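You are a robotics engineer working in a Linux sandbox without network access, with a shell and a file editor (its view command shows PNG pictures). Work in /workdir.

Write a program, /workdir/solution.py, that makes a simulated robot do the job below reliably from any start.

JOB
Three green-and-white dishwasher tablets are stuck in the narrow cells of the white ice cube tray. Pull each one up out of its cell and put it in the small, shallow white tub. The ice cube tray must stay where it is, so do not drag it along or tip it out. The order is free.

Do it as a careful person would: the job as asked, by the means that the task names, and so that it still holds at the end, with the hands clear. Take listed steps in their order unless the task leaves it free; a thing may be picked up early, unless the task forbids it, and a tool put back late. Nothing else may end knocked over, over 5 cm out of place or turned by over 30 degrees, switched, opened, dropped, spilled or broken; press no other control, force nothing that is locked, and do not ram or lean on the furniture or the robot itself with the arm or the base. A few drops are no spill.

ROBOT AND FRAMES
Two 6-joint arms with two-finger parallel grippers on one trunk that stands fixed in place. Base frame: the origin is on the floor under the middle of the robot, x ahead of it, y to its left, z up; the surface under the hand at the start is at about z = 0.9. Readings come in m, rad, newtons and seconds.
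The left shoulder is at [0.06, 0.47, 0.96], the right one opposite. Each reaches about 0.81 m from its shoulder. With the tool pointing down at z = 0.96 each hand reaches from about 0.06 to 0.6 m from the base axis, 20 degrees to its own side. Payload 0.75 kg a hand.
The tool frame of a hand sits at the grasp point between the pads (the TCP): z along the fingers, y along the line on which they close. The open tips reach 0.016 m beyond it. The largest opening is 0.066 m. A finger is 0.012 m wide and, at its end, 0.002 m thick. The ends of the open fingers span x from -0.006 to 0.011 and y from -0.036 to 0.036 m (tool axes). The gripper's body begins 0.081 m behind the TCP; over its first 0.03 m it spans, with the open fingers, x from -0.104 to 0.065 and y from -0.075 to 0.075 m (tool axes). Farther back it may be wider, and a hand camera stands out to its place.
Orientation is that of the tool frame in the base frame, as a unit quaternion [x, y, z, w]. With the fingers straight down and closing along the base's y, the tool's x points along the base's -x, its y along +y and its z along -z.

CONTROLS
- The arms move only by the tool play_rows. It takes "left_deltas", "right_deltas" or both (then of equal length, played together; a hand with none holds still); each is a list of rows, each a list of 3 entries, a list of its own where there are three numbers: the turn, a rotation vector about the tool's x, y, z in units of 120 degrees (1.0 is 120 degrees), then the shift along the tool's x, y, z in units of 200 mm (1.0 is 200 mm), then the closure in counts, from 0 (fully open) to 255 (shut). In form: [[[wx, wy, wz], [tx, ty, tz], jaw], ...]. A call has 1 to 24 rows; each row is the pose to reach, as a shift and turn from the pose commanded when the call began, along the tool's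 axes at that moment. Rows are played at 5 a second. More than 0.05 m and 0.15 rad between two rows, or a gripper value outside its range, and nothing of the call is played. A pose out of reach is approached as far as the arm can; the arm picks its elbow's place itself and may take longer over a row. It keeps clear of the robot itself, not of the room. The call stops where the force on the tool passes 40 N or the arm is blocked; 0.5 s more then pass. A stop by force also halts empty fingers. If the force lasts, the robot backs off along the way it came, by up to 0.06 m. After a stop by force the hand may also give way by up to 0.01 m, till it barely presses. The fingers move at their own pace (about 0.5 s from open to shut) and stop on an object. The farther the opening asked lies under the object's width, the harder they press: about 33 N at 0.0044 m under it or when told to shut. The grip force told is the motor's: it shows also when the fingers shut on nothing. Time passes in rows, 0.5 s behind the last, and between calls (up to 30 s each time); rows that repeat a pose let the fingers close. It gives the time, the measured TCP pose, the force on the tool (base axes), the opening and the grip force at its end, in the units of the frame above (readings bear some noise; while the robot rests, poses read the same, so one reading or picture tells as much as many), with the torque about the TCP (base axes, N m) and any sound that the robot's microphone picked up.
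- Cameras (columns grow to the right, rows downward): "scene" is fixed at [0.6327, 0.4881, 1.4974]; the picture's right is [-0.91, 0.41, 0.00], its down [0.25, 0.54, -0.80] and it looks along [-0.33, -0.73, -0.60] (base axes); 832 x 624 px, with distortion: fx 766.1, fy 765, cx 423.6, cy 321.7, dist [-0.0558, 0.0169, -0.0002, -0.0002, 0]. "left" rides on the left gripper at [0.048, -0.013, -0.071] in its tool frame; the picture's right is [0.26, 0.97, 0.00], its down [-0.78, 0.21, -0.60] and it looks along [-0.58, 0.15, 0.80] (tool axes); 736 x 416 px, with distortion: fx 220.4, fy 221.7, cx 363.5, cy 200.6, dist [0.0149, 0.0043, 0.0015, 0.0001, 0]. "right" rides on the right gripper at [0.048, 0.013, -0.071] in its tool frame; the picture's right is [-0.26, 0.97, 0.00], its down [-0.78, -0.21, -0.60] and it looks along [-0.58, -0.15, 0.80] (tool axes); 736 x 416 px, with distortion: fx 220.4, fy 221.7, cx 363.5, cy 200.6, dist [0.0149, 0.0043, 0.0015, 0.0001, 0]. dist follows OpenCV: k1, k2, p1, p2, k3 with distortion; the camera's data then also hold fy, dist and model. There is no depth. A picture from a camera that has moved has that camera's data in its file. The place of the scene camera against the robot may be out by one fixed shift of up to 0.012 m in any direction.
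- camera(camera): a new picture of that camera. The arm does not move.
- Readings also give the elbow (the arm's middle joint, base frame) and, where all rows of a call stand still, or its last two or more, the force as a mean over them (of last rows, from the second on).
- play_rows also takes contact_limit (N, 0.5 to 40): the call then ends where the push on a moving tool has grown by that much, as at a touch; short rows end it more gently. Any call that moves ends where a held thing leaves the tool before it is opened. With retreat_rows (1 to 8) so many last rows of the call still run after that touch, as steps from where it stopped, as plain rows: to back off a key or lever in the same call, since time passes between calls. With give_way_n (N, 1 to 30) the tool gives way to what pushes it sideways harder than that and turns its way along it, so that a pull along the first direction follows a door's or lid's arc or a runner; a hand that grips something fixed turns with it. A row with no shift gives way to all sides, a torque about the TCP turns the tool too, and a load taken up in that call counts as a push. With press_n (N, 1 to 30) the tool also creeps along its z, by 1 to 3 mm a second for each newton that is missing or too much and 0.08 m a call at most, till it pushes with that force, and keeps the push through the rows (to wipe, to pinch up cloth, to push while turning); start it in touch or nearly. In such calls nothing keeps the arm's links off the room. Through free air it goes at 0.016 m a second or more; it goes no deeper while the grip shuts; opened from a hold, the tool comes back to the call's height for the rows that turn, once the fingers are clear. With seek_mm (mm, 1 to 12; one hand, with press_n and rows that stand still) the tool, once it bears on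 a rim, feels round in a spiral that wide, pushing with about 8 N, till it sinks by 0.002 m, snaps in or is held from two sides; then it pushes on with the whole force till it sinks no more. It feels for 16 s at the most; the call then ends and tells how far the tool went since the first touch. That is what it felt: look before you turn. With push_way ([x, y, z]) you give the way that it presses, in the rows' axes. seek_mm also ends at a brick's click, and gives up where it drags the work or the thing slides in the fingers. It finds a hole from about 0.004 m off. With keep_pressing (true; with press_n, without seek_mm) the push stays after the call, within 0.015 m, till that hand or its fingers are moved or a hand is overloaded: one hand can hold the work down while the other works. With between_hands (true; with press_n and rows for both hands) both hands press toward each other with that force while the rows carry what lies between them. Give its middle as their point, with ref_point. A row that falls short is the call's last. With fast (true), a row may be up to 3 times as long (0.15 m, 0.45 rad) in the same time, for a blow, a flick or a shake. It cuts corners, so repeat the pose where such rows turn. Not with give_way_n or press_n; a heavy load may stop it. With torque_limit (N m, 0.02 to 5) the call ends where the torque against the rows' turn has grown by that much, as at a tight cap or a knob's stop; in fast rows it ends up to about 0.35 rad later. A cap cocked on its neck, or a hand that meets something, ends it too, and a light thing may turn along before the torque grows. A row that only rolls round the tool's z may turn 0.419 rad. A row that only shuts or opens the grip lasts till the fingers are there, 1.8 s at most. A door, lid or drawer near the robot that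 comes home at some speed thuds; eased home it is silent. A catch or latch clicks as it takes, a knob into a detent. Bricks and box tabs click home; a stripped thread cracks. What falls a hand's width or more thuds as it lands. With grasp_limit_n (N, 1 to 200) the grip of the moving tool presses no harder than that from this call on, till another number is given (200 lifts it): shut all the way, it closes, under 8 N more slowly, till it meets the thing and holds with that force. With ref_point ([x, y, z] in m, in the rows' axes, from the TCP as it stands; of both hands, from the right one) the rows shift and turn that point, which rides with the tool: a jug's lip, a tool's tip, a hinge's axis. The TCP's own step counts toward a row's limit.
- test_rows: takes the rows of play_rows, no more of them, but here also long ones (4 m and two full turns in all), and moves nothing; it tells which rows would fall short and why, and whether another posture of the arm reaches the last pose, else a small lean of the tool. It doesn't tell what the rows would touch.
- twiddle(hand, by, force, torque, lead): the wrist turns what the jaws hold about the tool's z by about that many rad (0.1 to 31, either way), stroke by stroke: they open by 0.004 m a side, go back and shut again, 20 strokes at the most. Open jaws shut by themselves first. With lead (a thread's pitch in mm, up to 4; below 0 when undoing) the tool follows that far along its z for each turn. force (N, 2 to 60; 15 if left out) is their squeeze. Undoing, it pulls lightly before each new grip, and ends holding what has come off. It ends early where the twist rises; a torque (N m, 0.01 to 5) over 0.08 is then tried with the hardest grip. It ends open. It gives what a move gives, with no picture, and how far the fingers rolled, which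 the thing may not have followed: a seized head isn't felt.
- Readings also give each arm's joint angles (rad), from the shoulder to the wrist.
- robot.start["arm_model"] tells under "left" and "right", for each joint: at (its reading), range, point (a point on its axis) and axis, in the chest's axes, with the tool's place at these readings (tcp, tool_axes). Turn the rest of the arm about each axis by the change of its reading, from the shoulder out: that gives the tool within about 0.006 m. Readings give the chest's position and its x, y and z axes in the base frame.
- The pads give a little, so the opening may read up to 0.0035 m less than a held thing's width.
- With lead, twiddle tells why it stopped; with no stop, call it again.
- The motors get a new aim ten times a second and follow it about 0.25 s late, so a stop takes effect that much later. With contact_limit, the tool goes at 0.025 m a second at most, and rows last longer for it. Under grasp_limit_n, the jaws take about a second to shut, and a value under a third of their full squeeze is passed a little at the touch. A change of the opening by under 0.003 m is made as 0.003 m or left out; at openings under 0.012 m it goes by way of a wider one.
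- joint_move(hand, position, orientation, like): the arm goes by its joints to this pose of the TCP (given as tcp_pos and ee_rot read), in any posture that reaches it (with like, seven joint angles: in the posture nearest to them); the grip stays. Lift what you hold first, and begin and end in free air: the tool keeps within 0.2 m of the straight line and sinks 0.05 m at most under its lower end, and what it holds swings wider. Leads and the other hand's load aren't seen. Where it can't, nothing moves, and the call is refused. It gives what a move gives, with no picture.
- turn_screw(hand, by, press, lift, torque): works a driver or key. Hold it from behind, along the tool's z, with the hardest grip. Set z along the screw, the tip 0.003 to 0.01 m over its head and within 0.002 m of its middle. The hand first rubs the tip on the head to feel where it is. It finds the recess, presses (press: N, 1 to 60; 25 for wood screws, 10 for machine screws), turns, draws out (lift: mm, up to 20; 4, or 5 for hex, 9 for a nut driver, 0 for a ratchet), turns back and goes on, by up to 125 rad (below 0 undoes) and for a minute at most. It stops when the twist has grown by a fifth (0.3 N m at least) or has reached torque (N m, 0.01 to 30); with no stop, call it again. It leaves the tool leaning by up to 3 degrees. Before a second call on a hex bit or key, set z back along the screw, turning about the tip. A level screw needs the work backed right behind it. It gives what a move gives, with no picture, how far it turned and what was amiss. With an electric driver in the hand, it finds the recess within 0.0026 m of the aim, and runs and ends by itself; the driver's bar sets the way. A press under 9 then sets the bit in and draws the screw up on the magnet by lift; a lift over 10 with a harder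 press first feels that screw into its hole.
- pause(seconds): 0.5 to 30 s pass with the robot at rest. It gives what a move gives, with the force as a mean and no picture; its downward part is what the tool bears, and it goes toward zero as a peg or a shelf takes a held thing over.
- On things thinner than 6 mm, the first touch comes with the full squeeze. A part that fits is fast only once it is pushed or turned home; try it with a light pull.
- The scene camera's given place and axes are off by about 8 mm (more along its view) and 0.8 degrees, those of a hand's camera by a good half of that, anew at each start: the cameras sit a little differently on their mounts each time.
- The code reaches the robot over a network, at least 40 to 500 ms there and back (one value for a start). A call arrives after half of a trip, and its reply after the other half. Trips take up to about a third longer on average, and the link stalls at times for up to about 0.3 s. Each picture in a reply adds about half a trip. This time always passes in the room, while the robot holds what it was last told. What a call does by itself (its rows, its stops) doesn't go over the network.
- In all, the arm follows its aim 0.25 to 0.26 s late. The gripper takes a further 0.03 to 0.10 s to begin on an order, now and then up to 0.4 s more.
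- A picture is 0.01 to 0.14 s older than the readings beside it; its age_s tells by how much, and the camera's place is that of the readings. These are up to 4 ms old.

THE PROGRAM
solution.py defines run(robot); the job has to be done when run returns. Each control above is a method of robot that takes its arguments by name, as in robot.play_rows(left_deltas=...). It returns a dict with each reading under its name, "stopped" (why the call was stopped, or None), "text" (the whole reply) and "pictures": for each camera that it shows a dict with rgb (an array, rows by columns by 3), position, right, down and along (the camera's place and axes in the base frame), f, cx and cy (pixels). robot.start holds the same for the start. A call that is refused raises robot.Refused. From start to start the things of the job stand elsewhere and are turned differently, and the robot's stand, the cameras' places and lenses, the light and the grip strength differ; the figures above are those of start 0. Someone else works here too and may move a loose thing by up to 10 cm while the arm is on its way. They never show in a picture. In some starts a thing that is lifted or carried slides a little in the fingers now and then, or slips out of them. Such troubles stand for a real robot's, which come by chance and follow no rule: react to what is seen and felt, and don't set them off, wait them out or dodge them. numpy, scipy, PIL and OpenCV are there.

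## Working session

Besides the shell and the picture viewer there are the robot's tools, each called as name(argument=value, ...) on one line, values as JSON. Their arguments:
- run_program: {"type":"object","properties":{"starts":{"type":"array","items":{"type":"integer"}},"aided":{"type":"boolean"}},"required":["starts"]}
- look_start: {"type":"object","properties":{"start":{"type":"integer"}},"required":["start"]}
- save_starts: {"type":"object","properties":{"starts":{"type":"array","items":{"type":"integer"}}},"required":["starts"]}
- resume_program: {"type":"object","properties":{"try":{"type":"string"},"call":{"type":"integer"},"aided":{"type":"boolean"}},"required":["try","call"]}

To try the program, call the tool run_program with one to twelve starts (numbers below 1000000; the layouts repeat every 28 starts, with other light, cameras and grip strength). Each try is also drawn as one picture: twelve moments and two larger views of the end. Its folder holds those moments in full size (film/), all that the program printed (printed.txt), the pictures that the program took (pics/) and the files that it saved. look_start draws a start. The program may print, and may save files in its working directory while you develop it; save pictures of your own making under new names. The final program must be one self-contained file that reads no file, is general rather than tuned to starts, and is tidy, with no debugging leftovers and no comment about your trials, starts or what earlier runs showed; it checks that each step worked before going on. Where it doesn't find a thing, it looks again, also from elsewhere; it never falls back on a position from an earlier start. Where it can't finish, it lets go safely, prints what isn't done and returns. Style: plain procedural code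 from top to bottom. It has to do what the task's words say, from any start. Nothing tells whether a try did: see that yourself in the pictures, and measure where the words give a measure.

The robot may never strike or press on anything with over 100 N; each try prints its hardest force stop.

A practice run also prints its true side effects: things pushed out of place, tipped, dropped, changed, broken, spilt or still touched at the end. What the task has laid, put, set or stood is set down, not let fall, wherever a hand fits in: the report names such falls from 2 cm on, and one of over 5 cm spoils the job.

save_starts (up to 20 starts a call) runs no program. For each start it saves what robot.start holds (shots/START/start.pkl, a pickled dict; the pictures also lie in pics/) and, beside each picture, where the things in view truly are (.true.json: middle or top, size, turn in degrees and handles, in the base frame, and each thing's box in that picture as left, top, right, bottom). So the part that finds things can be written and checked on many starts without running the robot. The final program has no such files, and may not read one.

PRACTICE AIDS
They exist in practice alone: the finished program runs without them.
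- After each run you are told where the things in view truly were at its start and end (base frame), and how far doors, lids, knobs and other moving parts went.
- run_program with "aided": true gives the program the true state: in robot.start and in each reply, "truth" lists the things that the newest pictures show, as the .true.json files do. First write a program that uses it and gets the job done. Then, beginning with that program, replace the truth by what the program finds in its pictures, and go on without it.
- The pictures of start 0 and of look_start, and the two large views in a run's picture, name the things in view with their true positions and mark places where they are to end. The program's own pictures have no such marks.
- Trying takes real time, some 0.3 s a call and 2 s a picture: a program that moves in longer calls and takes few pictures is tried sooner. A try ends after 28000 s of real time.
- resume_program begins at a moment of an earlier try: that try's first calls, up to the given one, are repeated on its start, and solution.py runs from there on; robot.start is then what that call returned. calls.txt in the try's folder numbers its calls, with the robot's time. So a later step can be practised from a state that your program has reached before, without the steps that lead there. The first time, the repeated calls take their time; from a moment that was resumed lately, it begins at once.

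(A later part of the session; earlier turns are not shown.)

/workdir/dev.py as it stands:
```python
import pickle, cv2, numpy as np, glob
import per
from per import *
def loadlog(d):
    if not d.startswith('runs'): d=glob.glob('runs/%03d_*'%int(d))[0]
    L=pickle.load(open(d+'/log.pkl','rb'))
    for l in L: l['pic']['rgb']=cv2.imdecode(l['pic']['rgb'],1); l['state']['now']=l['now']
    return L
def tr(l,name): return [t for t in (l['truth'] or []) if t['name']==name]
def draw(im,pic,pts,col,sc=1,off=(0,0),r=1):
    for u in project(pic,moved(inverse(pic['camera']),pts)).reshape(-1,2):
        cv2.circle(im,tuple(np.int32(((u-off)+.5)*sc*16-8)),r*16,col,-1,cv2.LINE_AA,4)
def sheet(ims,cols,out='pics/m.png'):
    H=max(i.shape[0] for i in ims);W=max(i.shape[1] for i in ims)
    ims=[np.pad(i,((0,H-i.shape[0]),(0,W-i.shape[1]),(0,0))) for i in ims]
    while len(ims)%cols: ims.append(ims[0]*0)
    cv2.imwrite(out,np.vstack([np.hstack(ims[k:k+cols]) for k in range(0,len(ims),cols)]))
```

run_program(starts=[23,25,0,1,7,8,11], aided=true)

```text
start 23: the program ran to its end; ended at 278 s after 238 calls; force stops 0; side effects: none; picture: runs/016_start23/film.png
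truly, at the start (base frame, m): dishwasher tablet middle [0.445, 0.029, 0.922], turned 163.0 degrees; tablet tub middle [0.603, 0.023, 0.917], turned -84.0 degrees; dishwasher tablet middle [0.375, 0.025, 0.922], turned 168.0 degrees; dishwasher tablet middle [0.305, 0.022, 0.922], turned 163.0 degrees; ice cube tray middle [0.371, 0.007, 0.916], turned -178.0 degrees; egg cup middle [0.37, 0.25, 0.931], turned -90.0 degrees; kettle lid middle [0.628, 0.284, 1.078], turned -104.0 degrees; kettle middle [0.63, 0.294, 1.039], turned -104.0 degrees; hob power key middle [0.304, -0.42, 0.906], slid to -0.0 (shut 0.0, open 0.002); kettle switch middle [0.64, 0.166, 0.938], turned to -0.0 degrees (shut 0.0, open 14.0); kettle base middle [0.628, 0.284, 0.911], turned -104.0 degrees; cream dishwasher programme dial middle [0.257, 0.305, 0.739], turned to 90.0 degrees (shut 0.0, open 135.0); hob minus key middle [0.304, -0.46, 0.906], slid to -0.0 (shut 0.0, open 0.002); hob plus key middle [0.304, -0.5, 0.906], slid to -0.0 (shut 0.0, open 0.002); top narrow drawer middle [0.487, -0.034, 0.739], slid to 0.0 (shut 0.0, open 0.4)
truly, at the end (base frame, m): dishwasher tablet middle [0.596, 0.029, 0.922], turned -141.0 degrees; tablet tub middle [0.603, 0.023, 0.917], turned -84.0 degrees; dishwasher tablet middle [0.606, 0.003, 0.922], turned 131.0 degrees; dishwasher tablet middle [0.598, 0.06, 0.917], turned 137.0 degrees; ice cube tray middle [0.371, 0.008, 0.916], turned -178.0 degrees; egg cup middle [0.37, 0.25, 0.931], turned -90.0 degrees; hob power key middle [0.304, -0.42, 0.906], slid to -0.0 (shut 0.0, open 0.002); hob minus key middle [0.304, -0.46, 0.906], slid to -0.0 (shut 0.0, open 0.002); cream dishwasher programme dial middle [0.257, 0.305, 0.739],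 turned to 90.0 degrees (shut 0.0, open 135.0); hob plus key middle [0.304, -0.5, 0.906], slid to -0.0 (shut 0.0, open 0.002)
truly, parts that move: hob power key slides from 0 (shut) to 2 (open) mm: -0 at the start, -0 to -0 on the way, -0 at the end; kettle switch turns from 0 (shut) to 14 (open) degrees: -0 at the start, -0 to -0 on the way, -0 at the end; cream dishwasher programme dial turns from 0 (shut) to 135 (open) degrees: 90 at the start, 90 to 90 on the way, 90 at the end; hob minus key slides from 0 (shut) to 2 (open) mm: -0 at the start, -0 to -0 on the way, -0 at the end; hob plus key slides from 0 (shut) to 2 (open) mm: -0 at the start, -0 to -0 on the way, -0 at the end; top narrow drawer slides from 0 (shut) to 400 (open) mm: 0 at the start, 0 to 0 on the way, 0 at the end; hob one zone key slides from 0 (shut) to 2 (open) mm: -0 at the start, -0 to -0 on the way, -0 at the end; second narrow drawer slides from 0 (shut) to 400 (open) mm: 0 at the start, 0 to 0 on the way, 0 at the end
All three tablets are in the tub.
pics 39 attempts 3 stops 0 cpu 22

start 25: the program ran to its end; ended at 309 s after 235 calls; force stops 0; side effects: none; picture: runs/016_start25/film.png
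truly, at the start (base frame, m): dishwasher tablet middle [0.404, 0.015, 0.922], turned -153.0 degrees; tablet tub middle [0.582, -0.023, 0.917], turned -1.0 degrees; dishwasher tablet middle [0.362, -0.041, 0.922], turned -153.0 degrees; dishwasher tablet middle [0.319, -0.098, 0.922], turned -156.0 degrees; ice cube tray middle [0.373, -0.056, 0.916], turned -127.0 degrees; egg cup middle [0.37, 0.25, 0.931], turned -90.0 degrees; hob power key middle [0.304, -0.42, 0.906], slid to -0.0 (shut 0.0, open 0.002); hob minus key middle [0.304, -0.46, 0.906], slid to -0.0 (shut 0.0, open 0.002); hob plus key middle [0.304, -0.5, 0.906], slid to -0.0 (shut 0.0, open 0.002); kettle lid middle [0.628, 0.284, 1.078], turned -104.0 degrees; kettle switch middle [0.64, 0.166, 0.938], turned to -0.0 degrees (shut 0.0, open 14.0); hob one zone key middle [0.304, -0.56, 0.906], slid to -0.0 (shut 0.0, open 0.002); kettle middle [0.63, 0.294, 1.039], turned -104.0 degrees; saucepan lid middle [0.685, -0.335, 1.021], turned -115.0 degrees; cream dishwasher programme dial middle [0.257, 0.305, 0.739], turned to 90.0 degrees (shut 0.0, open 135.0); hob two zone key middle [0.304, -0.6, 0.906], slid to -0.0 (shut 0.0, open 0.002)
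truly, at the end (base frame, m): dishwasher tablet middle [0.569, -0.041, 0.922], turned -131.0 degrees; tablet tub middle [0.582, -0.023, 0.917], turned -1.0 degrees; dishwasher tablet middle [0.571, 0.001, 0.922], turned 143.0 degrees; dishwasher tablet middle [0.598, -0.05, 0.917], turned -138.0 degrees; ice cube tray middle [0.371, -0.059, 0.916], turned -126.0 degrees; egg cup middle [0.37, 0.25, 0.931], turned -90.0 degrees; hob power key middle [0.304, -0.42, 0.906], slid to -0.0 (shut 0.0, open 0.002); hob minus key middle [0.304, -0.46, 0.906], slid to -0.0 (shut 0.0, open 0.002); hob plus key middle [0.304, -0.5, 0.906], slid to -0.0 (shut 0.0, open 0.002); cream dishwasher programme dial middle [0.257, 0.305, 0.739], turned to 90.0 degrees (shut 0.0, open 135.0); hob one zone key middle [0.304, -0.56, 0.906], slid to -0.0 (shut 0.0, open 0.002)
truly, parts that move: hob power key slides from 0 (shut) to 2 (open) mm: -0 at the start, -0 to -0 on the way, -0 at the end; hob minus key slides from 0 (shut) to 2 (open) mm: -0 at the start, -0 to -0 on the way, -0 at the end; hob plus key slides from 0 (shut) to 2 (open) mm: -0 at the start, -0 to -0 on the way, -0 at the end; kettle switch turns from 0 (shut) to 14 (open) degrees: -0 at the start, -0 to -0 on the way, -0 at the end; hob one zone key slides from 0 (shut) to 2 (open) mm: -0 at the start, -0 to -0 on the way, -0 at the end; cream dishwasher programme dial turns from 0 (shut) to 135 (open) degrees: 90 at the start, 90 to 90 on the way, 90 at the end; hob two zone key slides from 0 (shut) to 2 (open) mm: -0 at the start, -0 to -0 on the way, -0 at the end; top narrow drawer slides from 0 (shut) to 400 (open) mm: 0 at the start, 0 to 0 on the way, 0 at the end
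All three tablets are in the tub.
pics 40 attempts 3 stops 0 cpu 20

start 0: the program ran to its end; ended at 233 s after 232 calls; force stops 0; side effects: none; picture: runs/016_start0/film.png
truly, at the start (base frame, m): dishwasher tablet middle [0.367, -0.041, 0.922], turned -103.0 degrees; tablet tub middle [0.542, 0.056, 0.917], turned -7.0 degrees; dishwasher tablet middle [0.334, -0.103, 0.922], turned -103.0 degrees; dishwasher tablet middle [0.3, -0.165, 0.922], turned -68.0 degrees; ice cube tray middle [0.347, -0.116, 0.916], turned -118.0 degrees; egg cup middle [0.37, 0.25, 0.931], turned -90.0 degrees; hob power key middle [0.304, -0.42, 0.906], slid to -0.0 (shut 0.0, open 0.002); hob minus key middle [0.304, -0.46, 0.906], slid to -0.0 (shut 0.0, open 0.002); hob plus key middle [0.304, -0.5, 0.906], slid to -0.0 (shut 0.0, open 0.002); hob one zone key middle [0.304, -0.56, 0.906], slid to -0.0 (shut 0.0, open 0.002); kettle switch middle [0.64, 0.166, 0.938], turned to -0.0 degrees (shut 0.0, open 14.0); kettle lid middle [0.628, 0.284, 1.078], turned -104.0 degrees; kettle middle [0.631, 0.294, 1.039], turned -104.0 degrees; top narrow drawer middle [0.487, -0.034, 0.739], slid to 0.0 (shut 0.0, open 0.4); saucepan lid middle [0.685, -0.335, 1.021], turned -115.0 degrees; hob two zone key middle [0.304, -0.6, 0.906], slid to -0.0 (shut 0.0, open 0.002)
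truly, at the end (base frame, m): dishwasher tablet middle [0.51, 0.048, 0.917], turned -129.0 degrees; tablet tub middle [0.542, 0.056, 0.917], turned -7.0 degrees; dishwasher tablet middle [0.566, 0.038, 0.917], turned -136.0 degrees; dishwasher tablet middle [0.526, 0.035, 0.917], turned -133.0 degrees; ice cube tray middle [0.346, -0.118, 0.916], turned -118.0 degrees; egg cup middle [0.37, 0.25, 0.931], turned -90.0 degrees; hob power key middle [0.304, -0.42, 0.906], slid to -0.0 (shut 0.0, open 0.002); hob minus key middle [0.304, -0.46, 0.906], slid to -0.0 (shut 0.0, open 0.002); hob plus key middle [0.304, -0.5, 0.906], slid to -0.0 (shut 0.0, open 0.002); cream dishwasher programme dial middle [0.257, 0.305, 0.739], turned to 90.0 degrees (shut 0.0, open 135.0); hob one zone key middle [0.304, -0.56, 0.906], slid to -0.0 (shut 0.0, open 0.002)
truly, parts that move: hob power key slides from 0 (shut) to 2 (open) mm: -0 at the start, -0 to -0 on the way, -0 at the end; hob minus key slides from 0 (shut) to 2 (open) mm: -0 at the start, -0 to -0 on the way, -0 at the end; hob plus key slides from 0 (shut) to 2 (open) mm: -0 at the start, -0 to -0 on the way, -0 at the end; hob one zone key slides from 0 (shut) to 2 (open) mm: -0 at the start, -0 to -0 on the way, -0 at the end; kettle switch turns from 0 (shut) to 14 (open) degrees: -0 at the start, -0 to -0 on the way, -0 at the end; top narrow drawer slides from 0 (shut) to 400 (open) mm: 0 at the start, 0 to 0 on the way, 0 at the end; hob two zone key slides from 0 (shut) to 2 (open) mm: -0 at the start, -0 to -0 on the way, -0 at the end; cream dishwasher programme dial turns from 0 (shut) to 135 (open) degrees: 90 at the start, 90 to 90 on the way, 90 at the end
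All three tablets are in the tub.
pics 38 attempts 3 stops 0 cpu 21

start 1: the program ran to its end; ended at 234 s after 256 calls; force stops 0; side effects: none; picture: runs/016_start1/film.png
truly, at the start (base frame, m): dishwasher tablet middle [0.424, -0.157, 0.922], turned 82.0 degrees; tablet tub middle [0.581, -0.115, 0.917], turned 42.0 degrees; dishwasher tablet middle [0.402, -0.091, 0.922], turned 82.0 degrees; dishwasher tablet middle [0.38, -0.023, 0.922], turned 79.0 degrees; ice cube tray middle [0.383, -0.091, 0.916], turned 108.0 degrees; hob power key middle [0.304, -0.42, 0.906], slid to -0.0 (shut 0.0, open 0.002); egg cup middle [0.37, 0.25, 0.931], turned -90.0 degrees; hob minus key middle [0.304, -0.46, 0.906], slid to -0.0 (shut 0.0, open 0.002); hob plus key middle [0.304, -0.5, 0.906], slid to -0.0 (shut 0.0, open 0.002); kettle lid middle [0.628, 0.284, 1.078], turned -104.0 degrees; kettle middle [0.63, 0.294, 1.039], turned -104.0 degrees; hob one zone key middle [0.304, -0.56, 0.906], slid to -0.0 (shut 0.0, open 0.002); hob two zone key middle [0.304, -0.6, 0.906], slid to -0.0 (shut 0.0, open 0.002); saucepan lid middle [0.685, -0.335, 1.021], turned -115.0 degrees
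truly, at the end (base frame, m): dishwasher tablet middle [0.625, -0.111, 0.922], turned 113.0 degrees; tablet tub middle [0.581, -0.115, 0.917], turned 42.0 degrees; dishwasher tablet middle [0.569, -0.101, 0.922], turned 114.0 degrees; dishwasher tablet middle [0.579, -0.143, 0.922], turned 112.0 degrees; ice cube tray middle [0.382, -0.092, 0.916], turned 108.0 degrees; egg cup middle [0.37, 0.25, 0.931], turned -90.0 degrees; hob power key middle [0.304, -0.42, 0.906], slid to -0.0 (shut 0.0, open 0.002); hob minus key middle [0.304, -0.46, 0.906], slid to -0.0 (shut 0.0, open 0.002); hob plus key middle [0.304, -0.5, 0.906], slid to -0.0 (shut 0.0, open 0.002); cream dishwasher programme dial middle [0.257, 0.305, 0.739], turned to 90.0 degrees (shut 0.0, open 135.0); hob one zone key middle [0.304, -0.56, 0.906], slid to -0.0 (shut 0.0, open 0.002)
truly, parts that move: hob power key slides from 0 (shut) to 2 (open) mm: -0 at the start, -0 to -0 on the way, -0 at the end; hob minus key slides from 0 (shut) to 2 (open) mm: -0 at the start, -0 to -0 on the way, -0 at the end; hob plus key slides from 0 (shut) to 2 (open) mm: -0 at the start, -0 to -0 on the way, -0 at the end; hob one zone key slides from 0 (shut) to 2 (open) mm: -0 at the start, -0 to -0 on the way, -0 at the end; hob two zone key slides from 0 (shut) to 2 (open) mm: -0 at the start, -0 to -0 on the way, -0 at the end; top narrow drawer slides from 0 (shut) to 400 (open) mm: 0 at the start, 0 to 0 on the way, 0 at the end; kettle switch turns from 0 (shut) to 14 (open) degrees: -0 at the start, -0 to -0 on the way, -0 at the end; cream dishwasher programme dial turns from 0 (shut) to 135 (open) degrees: 90 at the start, 90 to 90 on the way, 90 at the end
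All three tablets are in the tub.
pics 40 attempts 3 stops 0 cpu 24

start 7: the program ran to its end; ended at 220 s after 247 calls; force stops 0; side effects: none; picture: runs/016_start7/film.png
truly, at the start (base frame, m): dishwasher tablet middle [0.317, 0.036, 0.922], turned -92.0 degrees; tablet tub middle [0.569, -0.098, 0.917], turned 157.0 degrees; dishwasher tablet middle [0.345, -0.028, 0.922], turned -92.0 degrees; dishwasher tablet middle [0.374, -0.093, 0.922], turned -95.0 degrees; ice cube tray middle [0.364, -0.026, 0.916], turned -66.0 degrees; egg cup middle [0.37, 0.25, 0.931], turned -90.0 degrees; hob power key middle [0.304, -0.42, 0.906], slid to -0.0 (shut 0.0, open 0.002); hob minus key middle [0.304, -0.46, 0.906], slid to -0.0 (shut 0.0, open 0.002); hob plus key middle [0.304, -0.5, 0.906], slid to -0.0 (shut 0.0, open 0.002); kettle lid middle [0.628, 0.284, 1.078], turned -104.0 degrees; kettle switch middle [0.64, 0.166, 0.938], turned to -0.0 degrees (shut 0.0, open 14.0); kettle middle [0.631, 0.294, 1.039], turned -104.0 degrees; saucepan lid middle [0.685, -0.335, 1.021], turned -115.0 degrees; top narrow drawer middle [0.487, -0.034, 0.739], slid to 0.0 (shut 0.0, open 0.4); cream dishwasher programme dial middle [0.257, 0.305, 0.739], turned to 90.0 degrees (shut 0.0, open 135.0)
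truly, at the end (base frame, m): dishwasher tablet middle [0.552, -0.072, 0.922], turned -44.0 degrees; tablet tub middle [0.569, -0.098, 0.917], turned 157.0 degrees; dishwasher tablet middle [0.594, -0.111, 0.922], turned -43.0 degrees; dishwasher tablet middle [0.572, -0.094, 0.922], turned -43.0 degrees; ice cube tray middle [0.362, -0.029, 0.916], turned -65.0 degrees; egg cup middle [0.37, 0.25, 0.931], turned -90.0 degrees; hob power key middle [0.304, -0.42, 0.906], slid to -0.0 (shut 0.0, open 0.002); hob minus key middle [0.304, -0.46, 0.906], slid to -0.0 (shut 0.0, open 0.002); hob plus key middle [0.304, -0.5, 0.906], slid to -0.0 (shut 0.0, open 0.002); cream dishwasher programme dial middle [0.257, 0.305, 0.739], turned to 90.0 degrees (shut 0.0, open 135.0); hob one zone key middle [0.304, -0.56, 0.906], slid to -0.0 (shut 0.0, open 0.002)
truly, parts that move: hob power key slides from 0 (shut) to 2 (open) mm: -0 at the start, -0 to -0 on the way, -0 at the end; hob minus key slides from 0 (shut) to 2 (open) mm: -0 at the start, -0 to -0 on the way, -0 at the end; hob plus key slides from 0 (shut) to 2 (open) mm: -0 at the start, -0 to -0 on the way, -0 at the end; kettle switch turns from 0 (shut) to 14 (open) degrees: -0 at the start, -0 to -0 on the way, -0 at the end; top narrow drawer slides from 0 (shut) to 400 (open) mm: 0 at the start, 0 to 0 on the way, 0 at the end; cream dishwasher programme dial turns from 0 (shut) to 135 (open) degrees: 90 at the start, 90 to 90 on the way, 90 at the end; hob one zone key slides from 0 (shut) to 2 (open) mm: -0 at the start, -0 to -0 on the way, -0 at the end; second narrow drawer slides from 0 (shut) to 400 (open) mm: 0 at the start, 0 to 0 on the way, 0 at the end
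All three tablets are in the tub.
pics 41 attempts 3 stops 0 cpu 20

start 8: the program ran to its end; ended at 231 s after 251 calls; force stops 0; side effects: none; picture: runs/016_start8/film.png
truly, at the start (base frame, m): dishwasher tablet middle [0.421, -0.08, 0.922], turned 96.0 degrees; tablet tub middle [0.577, 0.03, 0.917], turned 16.0 degrees; dishwasher tablet middle [0.365, -0.036, 0.922], turned 96.0 degrees; dishwasher tablet middle [0.31, 0.008, 0.922], turned 112.0 degrees; ice cube tray middle [0.35, -0.047, 0.916], turned 142.0 degrees; egg cup middle [0.37, 0.2, 0.931], turned -90.0 degrees; hob power key middle [0.304, -0.47, 0.906], slid to -0.0 (shut 0.0, open 0.002); kettle lid middle [0.628, 0.234, 1.078], turned -104.0 degrees; kettle middle [0.631, 0.244, 1.039], turned -104.0 degrees; hob minus key middle [0.304, -0.51, 0.906], slid to -0.0 (shut 0.0, open 0.002); kettle switch middle [0.64, 0.116, 0.938], turned to -0.0 degrees (shut 0.0, open 14.0); cream dishwasher programme dial middle [0.257, 0.255, 0.739], turned to 90.0 degrees (shut 0.0, open 135.0); top narrow drawer middle [0.487, -0.084, 0.739], slid to 0.0 (shut 0.0, open 0.4); hob plus key middle [0.304, -0.55, 0.906], slid to -0.0 (shut 0.0, open 0.002); kettle base middle [0.628, 0.234, 0.911], turned -104.0 degrees; saucepan lid middle [0.685, -0.385, 1.021], turned -115.0 degrees
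truly, at the end (base frame, m): dishwasher tablet middle [0.54, 0.029, 0.917], turned -137.0 degrees; tablet tub middle [0.577, 0.03, 0.917], turned 16.0 degrees; dishwasher tablet middle [0.58, 0.039, 0.917], turned -137.0 degrees; dishwasher tablet middle [0.566, 0.008, 0.922], turned -133.0 degrees; ice cube tray middle [0.347, -0.045, 0.916], turned 142.0 degrees; egg cup middle [0.37, 0.2, 0.931], turned -90.0 degrees; hob power key middle [0.304, -0.47, 0.906], slid to -0.0 (shut 0.0, open 0.002); cream dishwasher programme dial middle [0.257, 0.255, 0.739], turned to 90.0 degrees (shut 0.0, open 135.0); hob minus key middle [0.304, -0.51, 0.906], slid to -0.0 (shut 0.0, open 0.002); hob plus key middle [0.304, -0.55, 0.906], slid to -0.0 (shut 0.0, open 0.002)
truly, parts that move: hob power key slides from 0 (shut) to 2 (open) mm: -0 at the start, -0 to -0 on the way, -0 at the end; hob minus key slides from 0 (shut) to 2 (open) mm: -0 at the start, -0 to -0 on the way, -0 at the end; kettle switch turns from 0 (shut) to 14 (open) degrees: -0 at the start, -0 to -0 on the way, -0 at the end; cream dishwasher programme dial turns from 0 (shut) to 135 (open) degrees: 90 at the start, 90 to 90 on the way, 90 at the end; top narrow drawer slides from 0 (shut) to 400 (open) mm: 0 at the start, 0 to 0 on the way, 0 at the end; hob plus key slides from 0 (shut) to 2 (open) mm: -0 at the start, -0 to -0 on the way, -0 at the end; second narrow drawer slides from 0 (shut) to 400 (open) mm: 0 at the start, 0 to 0 on the way, 0 at the end
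All three tablets are in the tub.
pics 40 attempts 3 stops 0 cpu 20

start 11: the program ran to its end; ended at 241 s after 245 calls; force stops 0; side effects: none; picture: runs/016_start11/film.png
truly, at the start (base frame, m): dishwasher tablet middle [0.377, -0.092, 0.922], turned 63.0 degrees; tablet tub middle [0.565, -0.015, 0.917], turned 180.0 degrees; dishwasher tablet middle [0.348, -0.028, 0.922], turned 64.0 degrees; dishwasher tablet middle [0.319, 0.036, 0.922], turned 67.0 degrees; ice cube tray middle [0.33, -0.031, 0.916], turned 114.0 degrees; egg cup middle [0.37, 0.25, 0.931], turned -90.0 degrees; hob power key middle [0.304, -0.42, 0.906], slid to -0.0 (shut 0.0, open 0.002); hob minus key middle [0.304, -0.46, 0.906], slid to -0.0 (shut 0.0, open 0.002); hob plus key middle [0.304, -0.5, 0.906], slid to -0.0 (shut 0.0, open 0.002); kettle lid middle [0.628, 0.284, 1.078], turned -104.0 degrees; kettle switch middle [0.64, 0.166, 0.938], turned to -0.0 degrees (shut 0.0, open 14.0); kettle middle [0.631, 0.294, 1.039], turned -104.0 degrees; saucepan lid middle [0.685, -0.335, 1.021], turned -115.0 degrees; cream dishwasher programme dial middle [0.257, 0.305, 0.739], turned to 90.0 degrees (shut 0.0, open 135.0)
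truly, at the end (base frame, m): dishwasher tablet middle [0.563, -0.022, 0.922], turned 158.0 degrees; tablet tub middle [0.566, -0.015, 0.917], turned 180.0 degrees; dishwasher tablet middle [0.577, -0.039, 0.917], turned -139.0 degrees; dishwasher tablet middle [0.551, 0.006, 0.922], turned 136.0 degrees; ice cube tray middle [0.33, -0.031, 0.916], turned 114.0 degrees; egg cup middle [0.37, 0.25, 0.931], turned -90.0 degrees; hob power key middle [0.304, -0.42, 0.906], slid to -0.0 (shut 0.0, open 0.002); hob minus key middle [0.304, -0.46, 0.906], slid to -0.0 (shut 0.0, open 0.002); hob plus key middle [0.304, -0.5, 0.906], slid to -0.0 (shut 0.0, open 0.002); cream dishwasher programme dial middle [0.257, 0.305, 0.739], turned to 90.0 degrees (shut 0.0, open 135.0); hob one zone key middle [0.304, -0.56, 0.906], slid to -0.0 (shut 0.0, open 0.002)
truly, parts that move: hob power key slides from 0 (shut) to 2 (open) mm: -0 at the start, -0 to -0 on the way, -0 at the end; hob minus key slides from 0 (shut) to 2 (open) mm: -0 at the start, -0 to -0 on the way, -0 at the end; hob plus key slides from 0 (shut) to 2 (open) mm: -0 at the start, -0 to -0 on the way, -0 at the end; kettle switch turns from 0 (shut) to 14 (open) degrees: -0 at the start, -0 to -0 on the way, -0 at the end; cream dishwasher programme dial turns from 0 (shut) to 135 (open) degrees: 90 at the start, 90 to 90 on the way, 90 at the end; hob one zone key slides from 0 (shut) to 2 (open) mm: -0 at the start, -0 to -0 on the way, -0 at the end; top narrow drawer slides from 0 (shut) to 400 (open) mm: 0 at the start, 0 to 0 on the way, 0 at the end; second narrow drawer slides from 0 (shut) to 400 (open) mm: 0 at the start, 0 to 0 on the way, 0 at the end
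All three tablets are in the tub.
pics 39 attempts 3 stops 0 cpu 19
```

```bash
cd /workdir && cat notes.py tl.py && python notes.py runs/016_start23 | head -120
```

```text
"""compact notes: python3 nt.py run [from to]"""
import sys,re
d=sys.argv[1];a,b=(int(sys.argv[2]),int(sys.argv[3])) if len(sys.argv)>3 else (0,999)
out=[];cur=None;kind=None
for l in open('runs/%s/notes.txt'%d):
    m=re.match(r'\[(-?\d+)\]\s+(.*)',l)
    if not m: print(l.rstrip());continue
    i=int(m[1]);t=re.sub(r'\s+',' ',m[2]).replace('[ ','[').replace(' ]',']').replace('np.float64','')
    if not a<=i<=b: continue
    if i!=cur: out.append('\n[%d]'%i);cur=i;kind=None
    if t.startswith('creep'):
        v=[float(x) for x in t.split('[')[1].split(']')[0].split()]
        if '-v' in sys.argv: out.append(('~ ' if kind!='c' else '')+'%.0f/%.0f/%.0f'%tuple(v))
        else: out.append(('~z ' if kind!='c' else '')+'%.0f'%v[2])
        kind='c'
    elif t.startswith('locate'):
        w=t.split();out.append('%s:%s:%.2f'%(w[1],w[2][0],float(w[4])));kind='l'
    else: out.append('| '+t[:90]);kind='t'
print(' '.join(out))
from dev import *
import sys
for d in sys.argv[1:]:
    L=loadlog('runs/'+d);last={}
    print('==',d)
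    for i,l in enumerate(L):
        for n in('tablet tub','ice cube tray'):
            for t in tr(l,n):
                v=np.r_[np.array(t['centre'])*1000,t['yaw']]
                if n in last and np.abs((v-last[n]+180)%360-180).max()>1.5: print(i,l['tag'],n,(v-last[n]).round())
                if n not in last or np.abs((v-last[n]+180)%360-180).max()>1.5: last[n]=vTraceback (most recent call last):
  File "/workdir/notes.py", line 5, in <module>
    for l in open('runs/%s/notes.txt'%d):
             ~~~~^^^^^^^^^^^^^^^^^^^^^^^
FileNotFoundError: [Errno 2] No such file or directory: 'runs/runs/016_start23/notes.txt'
```

View /workdir/runs/016_start23/film.png

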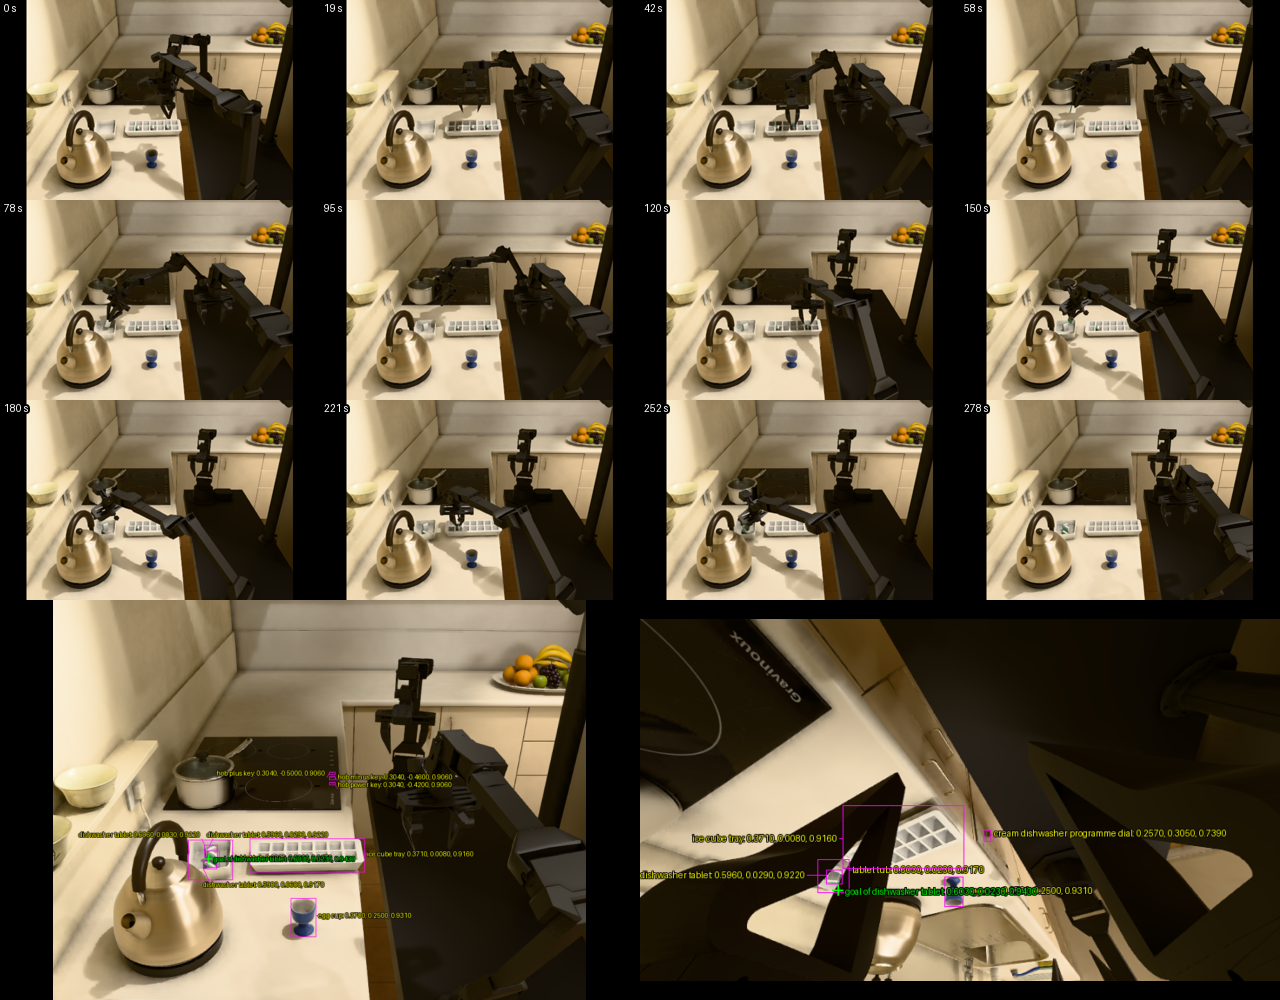

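```bash
cd /workdir && python notes.py 016_start23 | cut -c1-260 | head -60; python tl.py 016_start23 016_start25 016_start0 016_start1 016_start7 016_start8 016_start11
```

```text
[0] tray:s:0.99 tub:s:0.57 | survey scene [True, True] 3 0 | attempt 0 right [380.1 3. 922.] [(0.84), (0.85), (0.62), (0.72), (0.62), (0.72)] | mount right 0.778 
[1] tray:r:1.10 
[2] tray:r:1.07 | close 0 [-7.1 -9.6 62.4] 2.42 0.015 | slack 1 | slack 0 | slack 0 | slack -28 
[3] tray:r:1.05 | close 1 [1.7 -2.5 33.9] 0.642 0.015 ~z -0 21 18 18 15 12 10 9 4 3 0 
[4] tray:r:1.06 | close 2 [0.2 -0. 12.2] 0.359 0.015 ~z 12 9 7 6 2 1 0 
[5] tray:r:1.01 | close 3 [-1.1 0.6 0.4] 0.209 0.015 | shut 0.0141 16.1 ~z -16 -16 -14 -7 -4 -0 
[6] | lift [-0.1 0.7 15.8] 1.02 [0.2 -0. -0.1] ~z -16 -14 -9 -5 -3 0 | slack 0 | slack 0 | slack -12 
[7] tub:s:0.63 tub:s:0.63 tub:s:0.63 
[8] tub:r:0.58 tub:r:0.86 | release 45 [7. 12.2 677.6 8.1] 
[9] tub:s:0.64 tub:s:0.64 tub:s:0.64 
[10] tub:r:0.68 tub:r:0.73 tub:r:0.73 | line [0.5 -2.2 44.9] 0.337 ~z 13 14 10 5 4 2 -5 27 26 19 18 17 12 9 4 4 1 
[11] tub:s:0.53 tub:s:0.53 tub:s:0.53 | still None ~z -12 -11 -9 -6 -5 -3 2 | slack 0 | slack 0 | slack -3 | slack -21 
[12] tub:r:0.85 | counted 1 1 
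[13] tray:s:1.10 tub:s:0.66 tub:s:0.66 | survey scene [True, True] 2 1 | attempt 1 left [308.7 2.3 922.] [(1.1), (0.83), (0.78), (0.72)] | mount left 0.926 
[14] tray:l:1.08 
[15] tray:l:1.03 | close 0 [-12.2 7.9 68.6] 1.79 0.015 
[16] tray:l:1.01 | close 1 [2.6 2.4 38.1] 0.802 0.015 ~z -0 24 21 16 14 11 7 3 1 1 0 
[17] tray:l:0.98 | close 2 [-0.2 -0.2 14.7] 0.664 0.015 ~z 15 11 8 5 2 0 
[18] tray:l:0.96 | close 3 [-0. -0. 0.5] 0.5 0.015 | shut 0.0141 15.9 ~z -16 -16 -15 -11 -6 -6 -3 -1 0 
[19] | lift [-1.5 1. 16.1] 0.981 [-0.5 0.7 -0.3] ~z -16 -13 -10 -8 -5 2 | slack 2 | slack 2 | slack -9 
[20] tub:s:0.62 tub:s:0.62 tub:s:0.62 
[21] tub:l:0.81 | release 39 [7. 13.8 15.1 10.4] 
[22] tub:s:0.62 tub:s:0.62 tub:s:0.62 
[23] tub:l:0.76 tub:l:0.77 tub:l:0.77 | line [-0.2 0.3 41.] 0.984 ~z 9 10 9 4 -0 32 30 23 23 20 16 12 10 8 2 2 -2 
[24] tub:s:0.38 tub:s:0.42 tub:s:0.42 | still None ~z -12 -12 -10 -7 -5 2 | slack 2 | slack 2 | slack -7 
[25] tub:l:0.94 | counted 2 2 
[26] tray:s:1.09 tub:s:0.70 tub:s:0.70 | survey scene [True, True] 1 2 | attempt 2 left [450.4 6.1 922.] [(1.1), (0.61)] 
[27] tray:l:1.04 | close 0 [-3.9 2.2 66.1] 2.79 0.015 | slack 3 | slack 3 | slack -13 
[28] tray:l:0.97 | close 1 [-2.6 1.7 35.5] 0.298 0.015 ~z -0 23 19 15 14 12 8 4 2 0 
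[29] tray:l:0.95 | close 2 [0. -0.1 13.7] 0.262 0.015 ~z 14 12 9 7 3 -1 
[30] tray:l:0.96 | close 3 [-0.3 -0.5 -0.6] 0.435 0.015 | shut 0.0141 18.6 ~z -16 -16 -15 -10 -5 -4 -0 
[31] | lift [-1.1 0.5 15.7] 0.943 [0.1 0.1 -0.1] ~z -16 -12 -12 -4 -4 0 | slack 0 | slack 0 | slack -7 
[32] tub:s:0.63 tub:s:0.63 tub:s:0.63 
[33] tub:l:0.76 tub:l:0.82 | release 39 [7. 12.8 8.2 10.] 
[34] tub:s:0.66 tub:s:0.66 tub:s:0.66 
[35] tub:l:0.64 tub:l:0.64 tub:l:0.64 | line [2.2 1.5 45.9] 1.14 ~z 14 9 4 -1 31 28 28 23 22 22 16 12 10 4 3 -0 
[36] tub:s:0.45 tub:s:0.45 tub:s:0.45 | still None ~z -12 -12 -12 -10 -3 -2 -1 -1 -1 | slack 0 | slack 0 | slack -12 
[37] tub:l:0.92 | counted 3 3 
[38] tray:s:1.08 tub:s:0.68 tub:s:0.69 | survey scene [True, True] 0 3
== 016_start23
== 016_start25
6 pull_out ice cube tray [-1. -2.  0.  1.]
== 016_start0
30 pull_out ice cube tray [-1. -2.  0.  0.]
== 016_start1
== 016_start7
21 pull_out ice cube tray [-1. -2.  0.  1.]
== 016_start8
32 pull_out ice cube tray [-3.  2.  0.  0.]
== 016_start11
```

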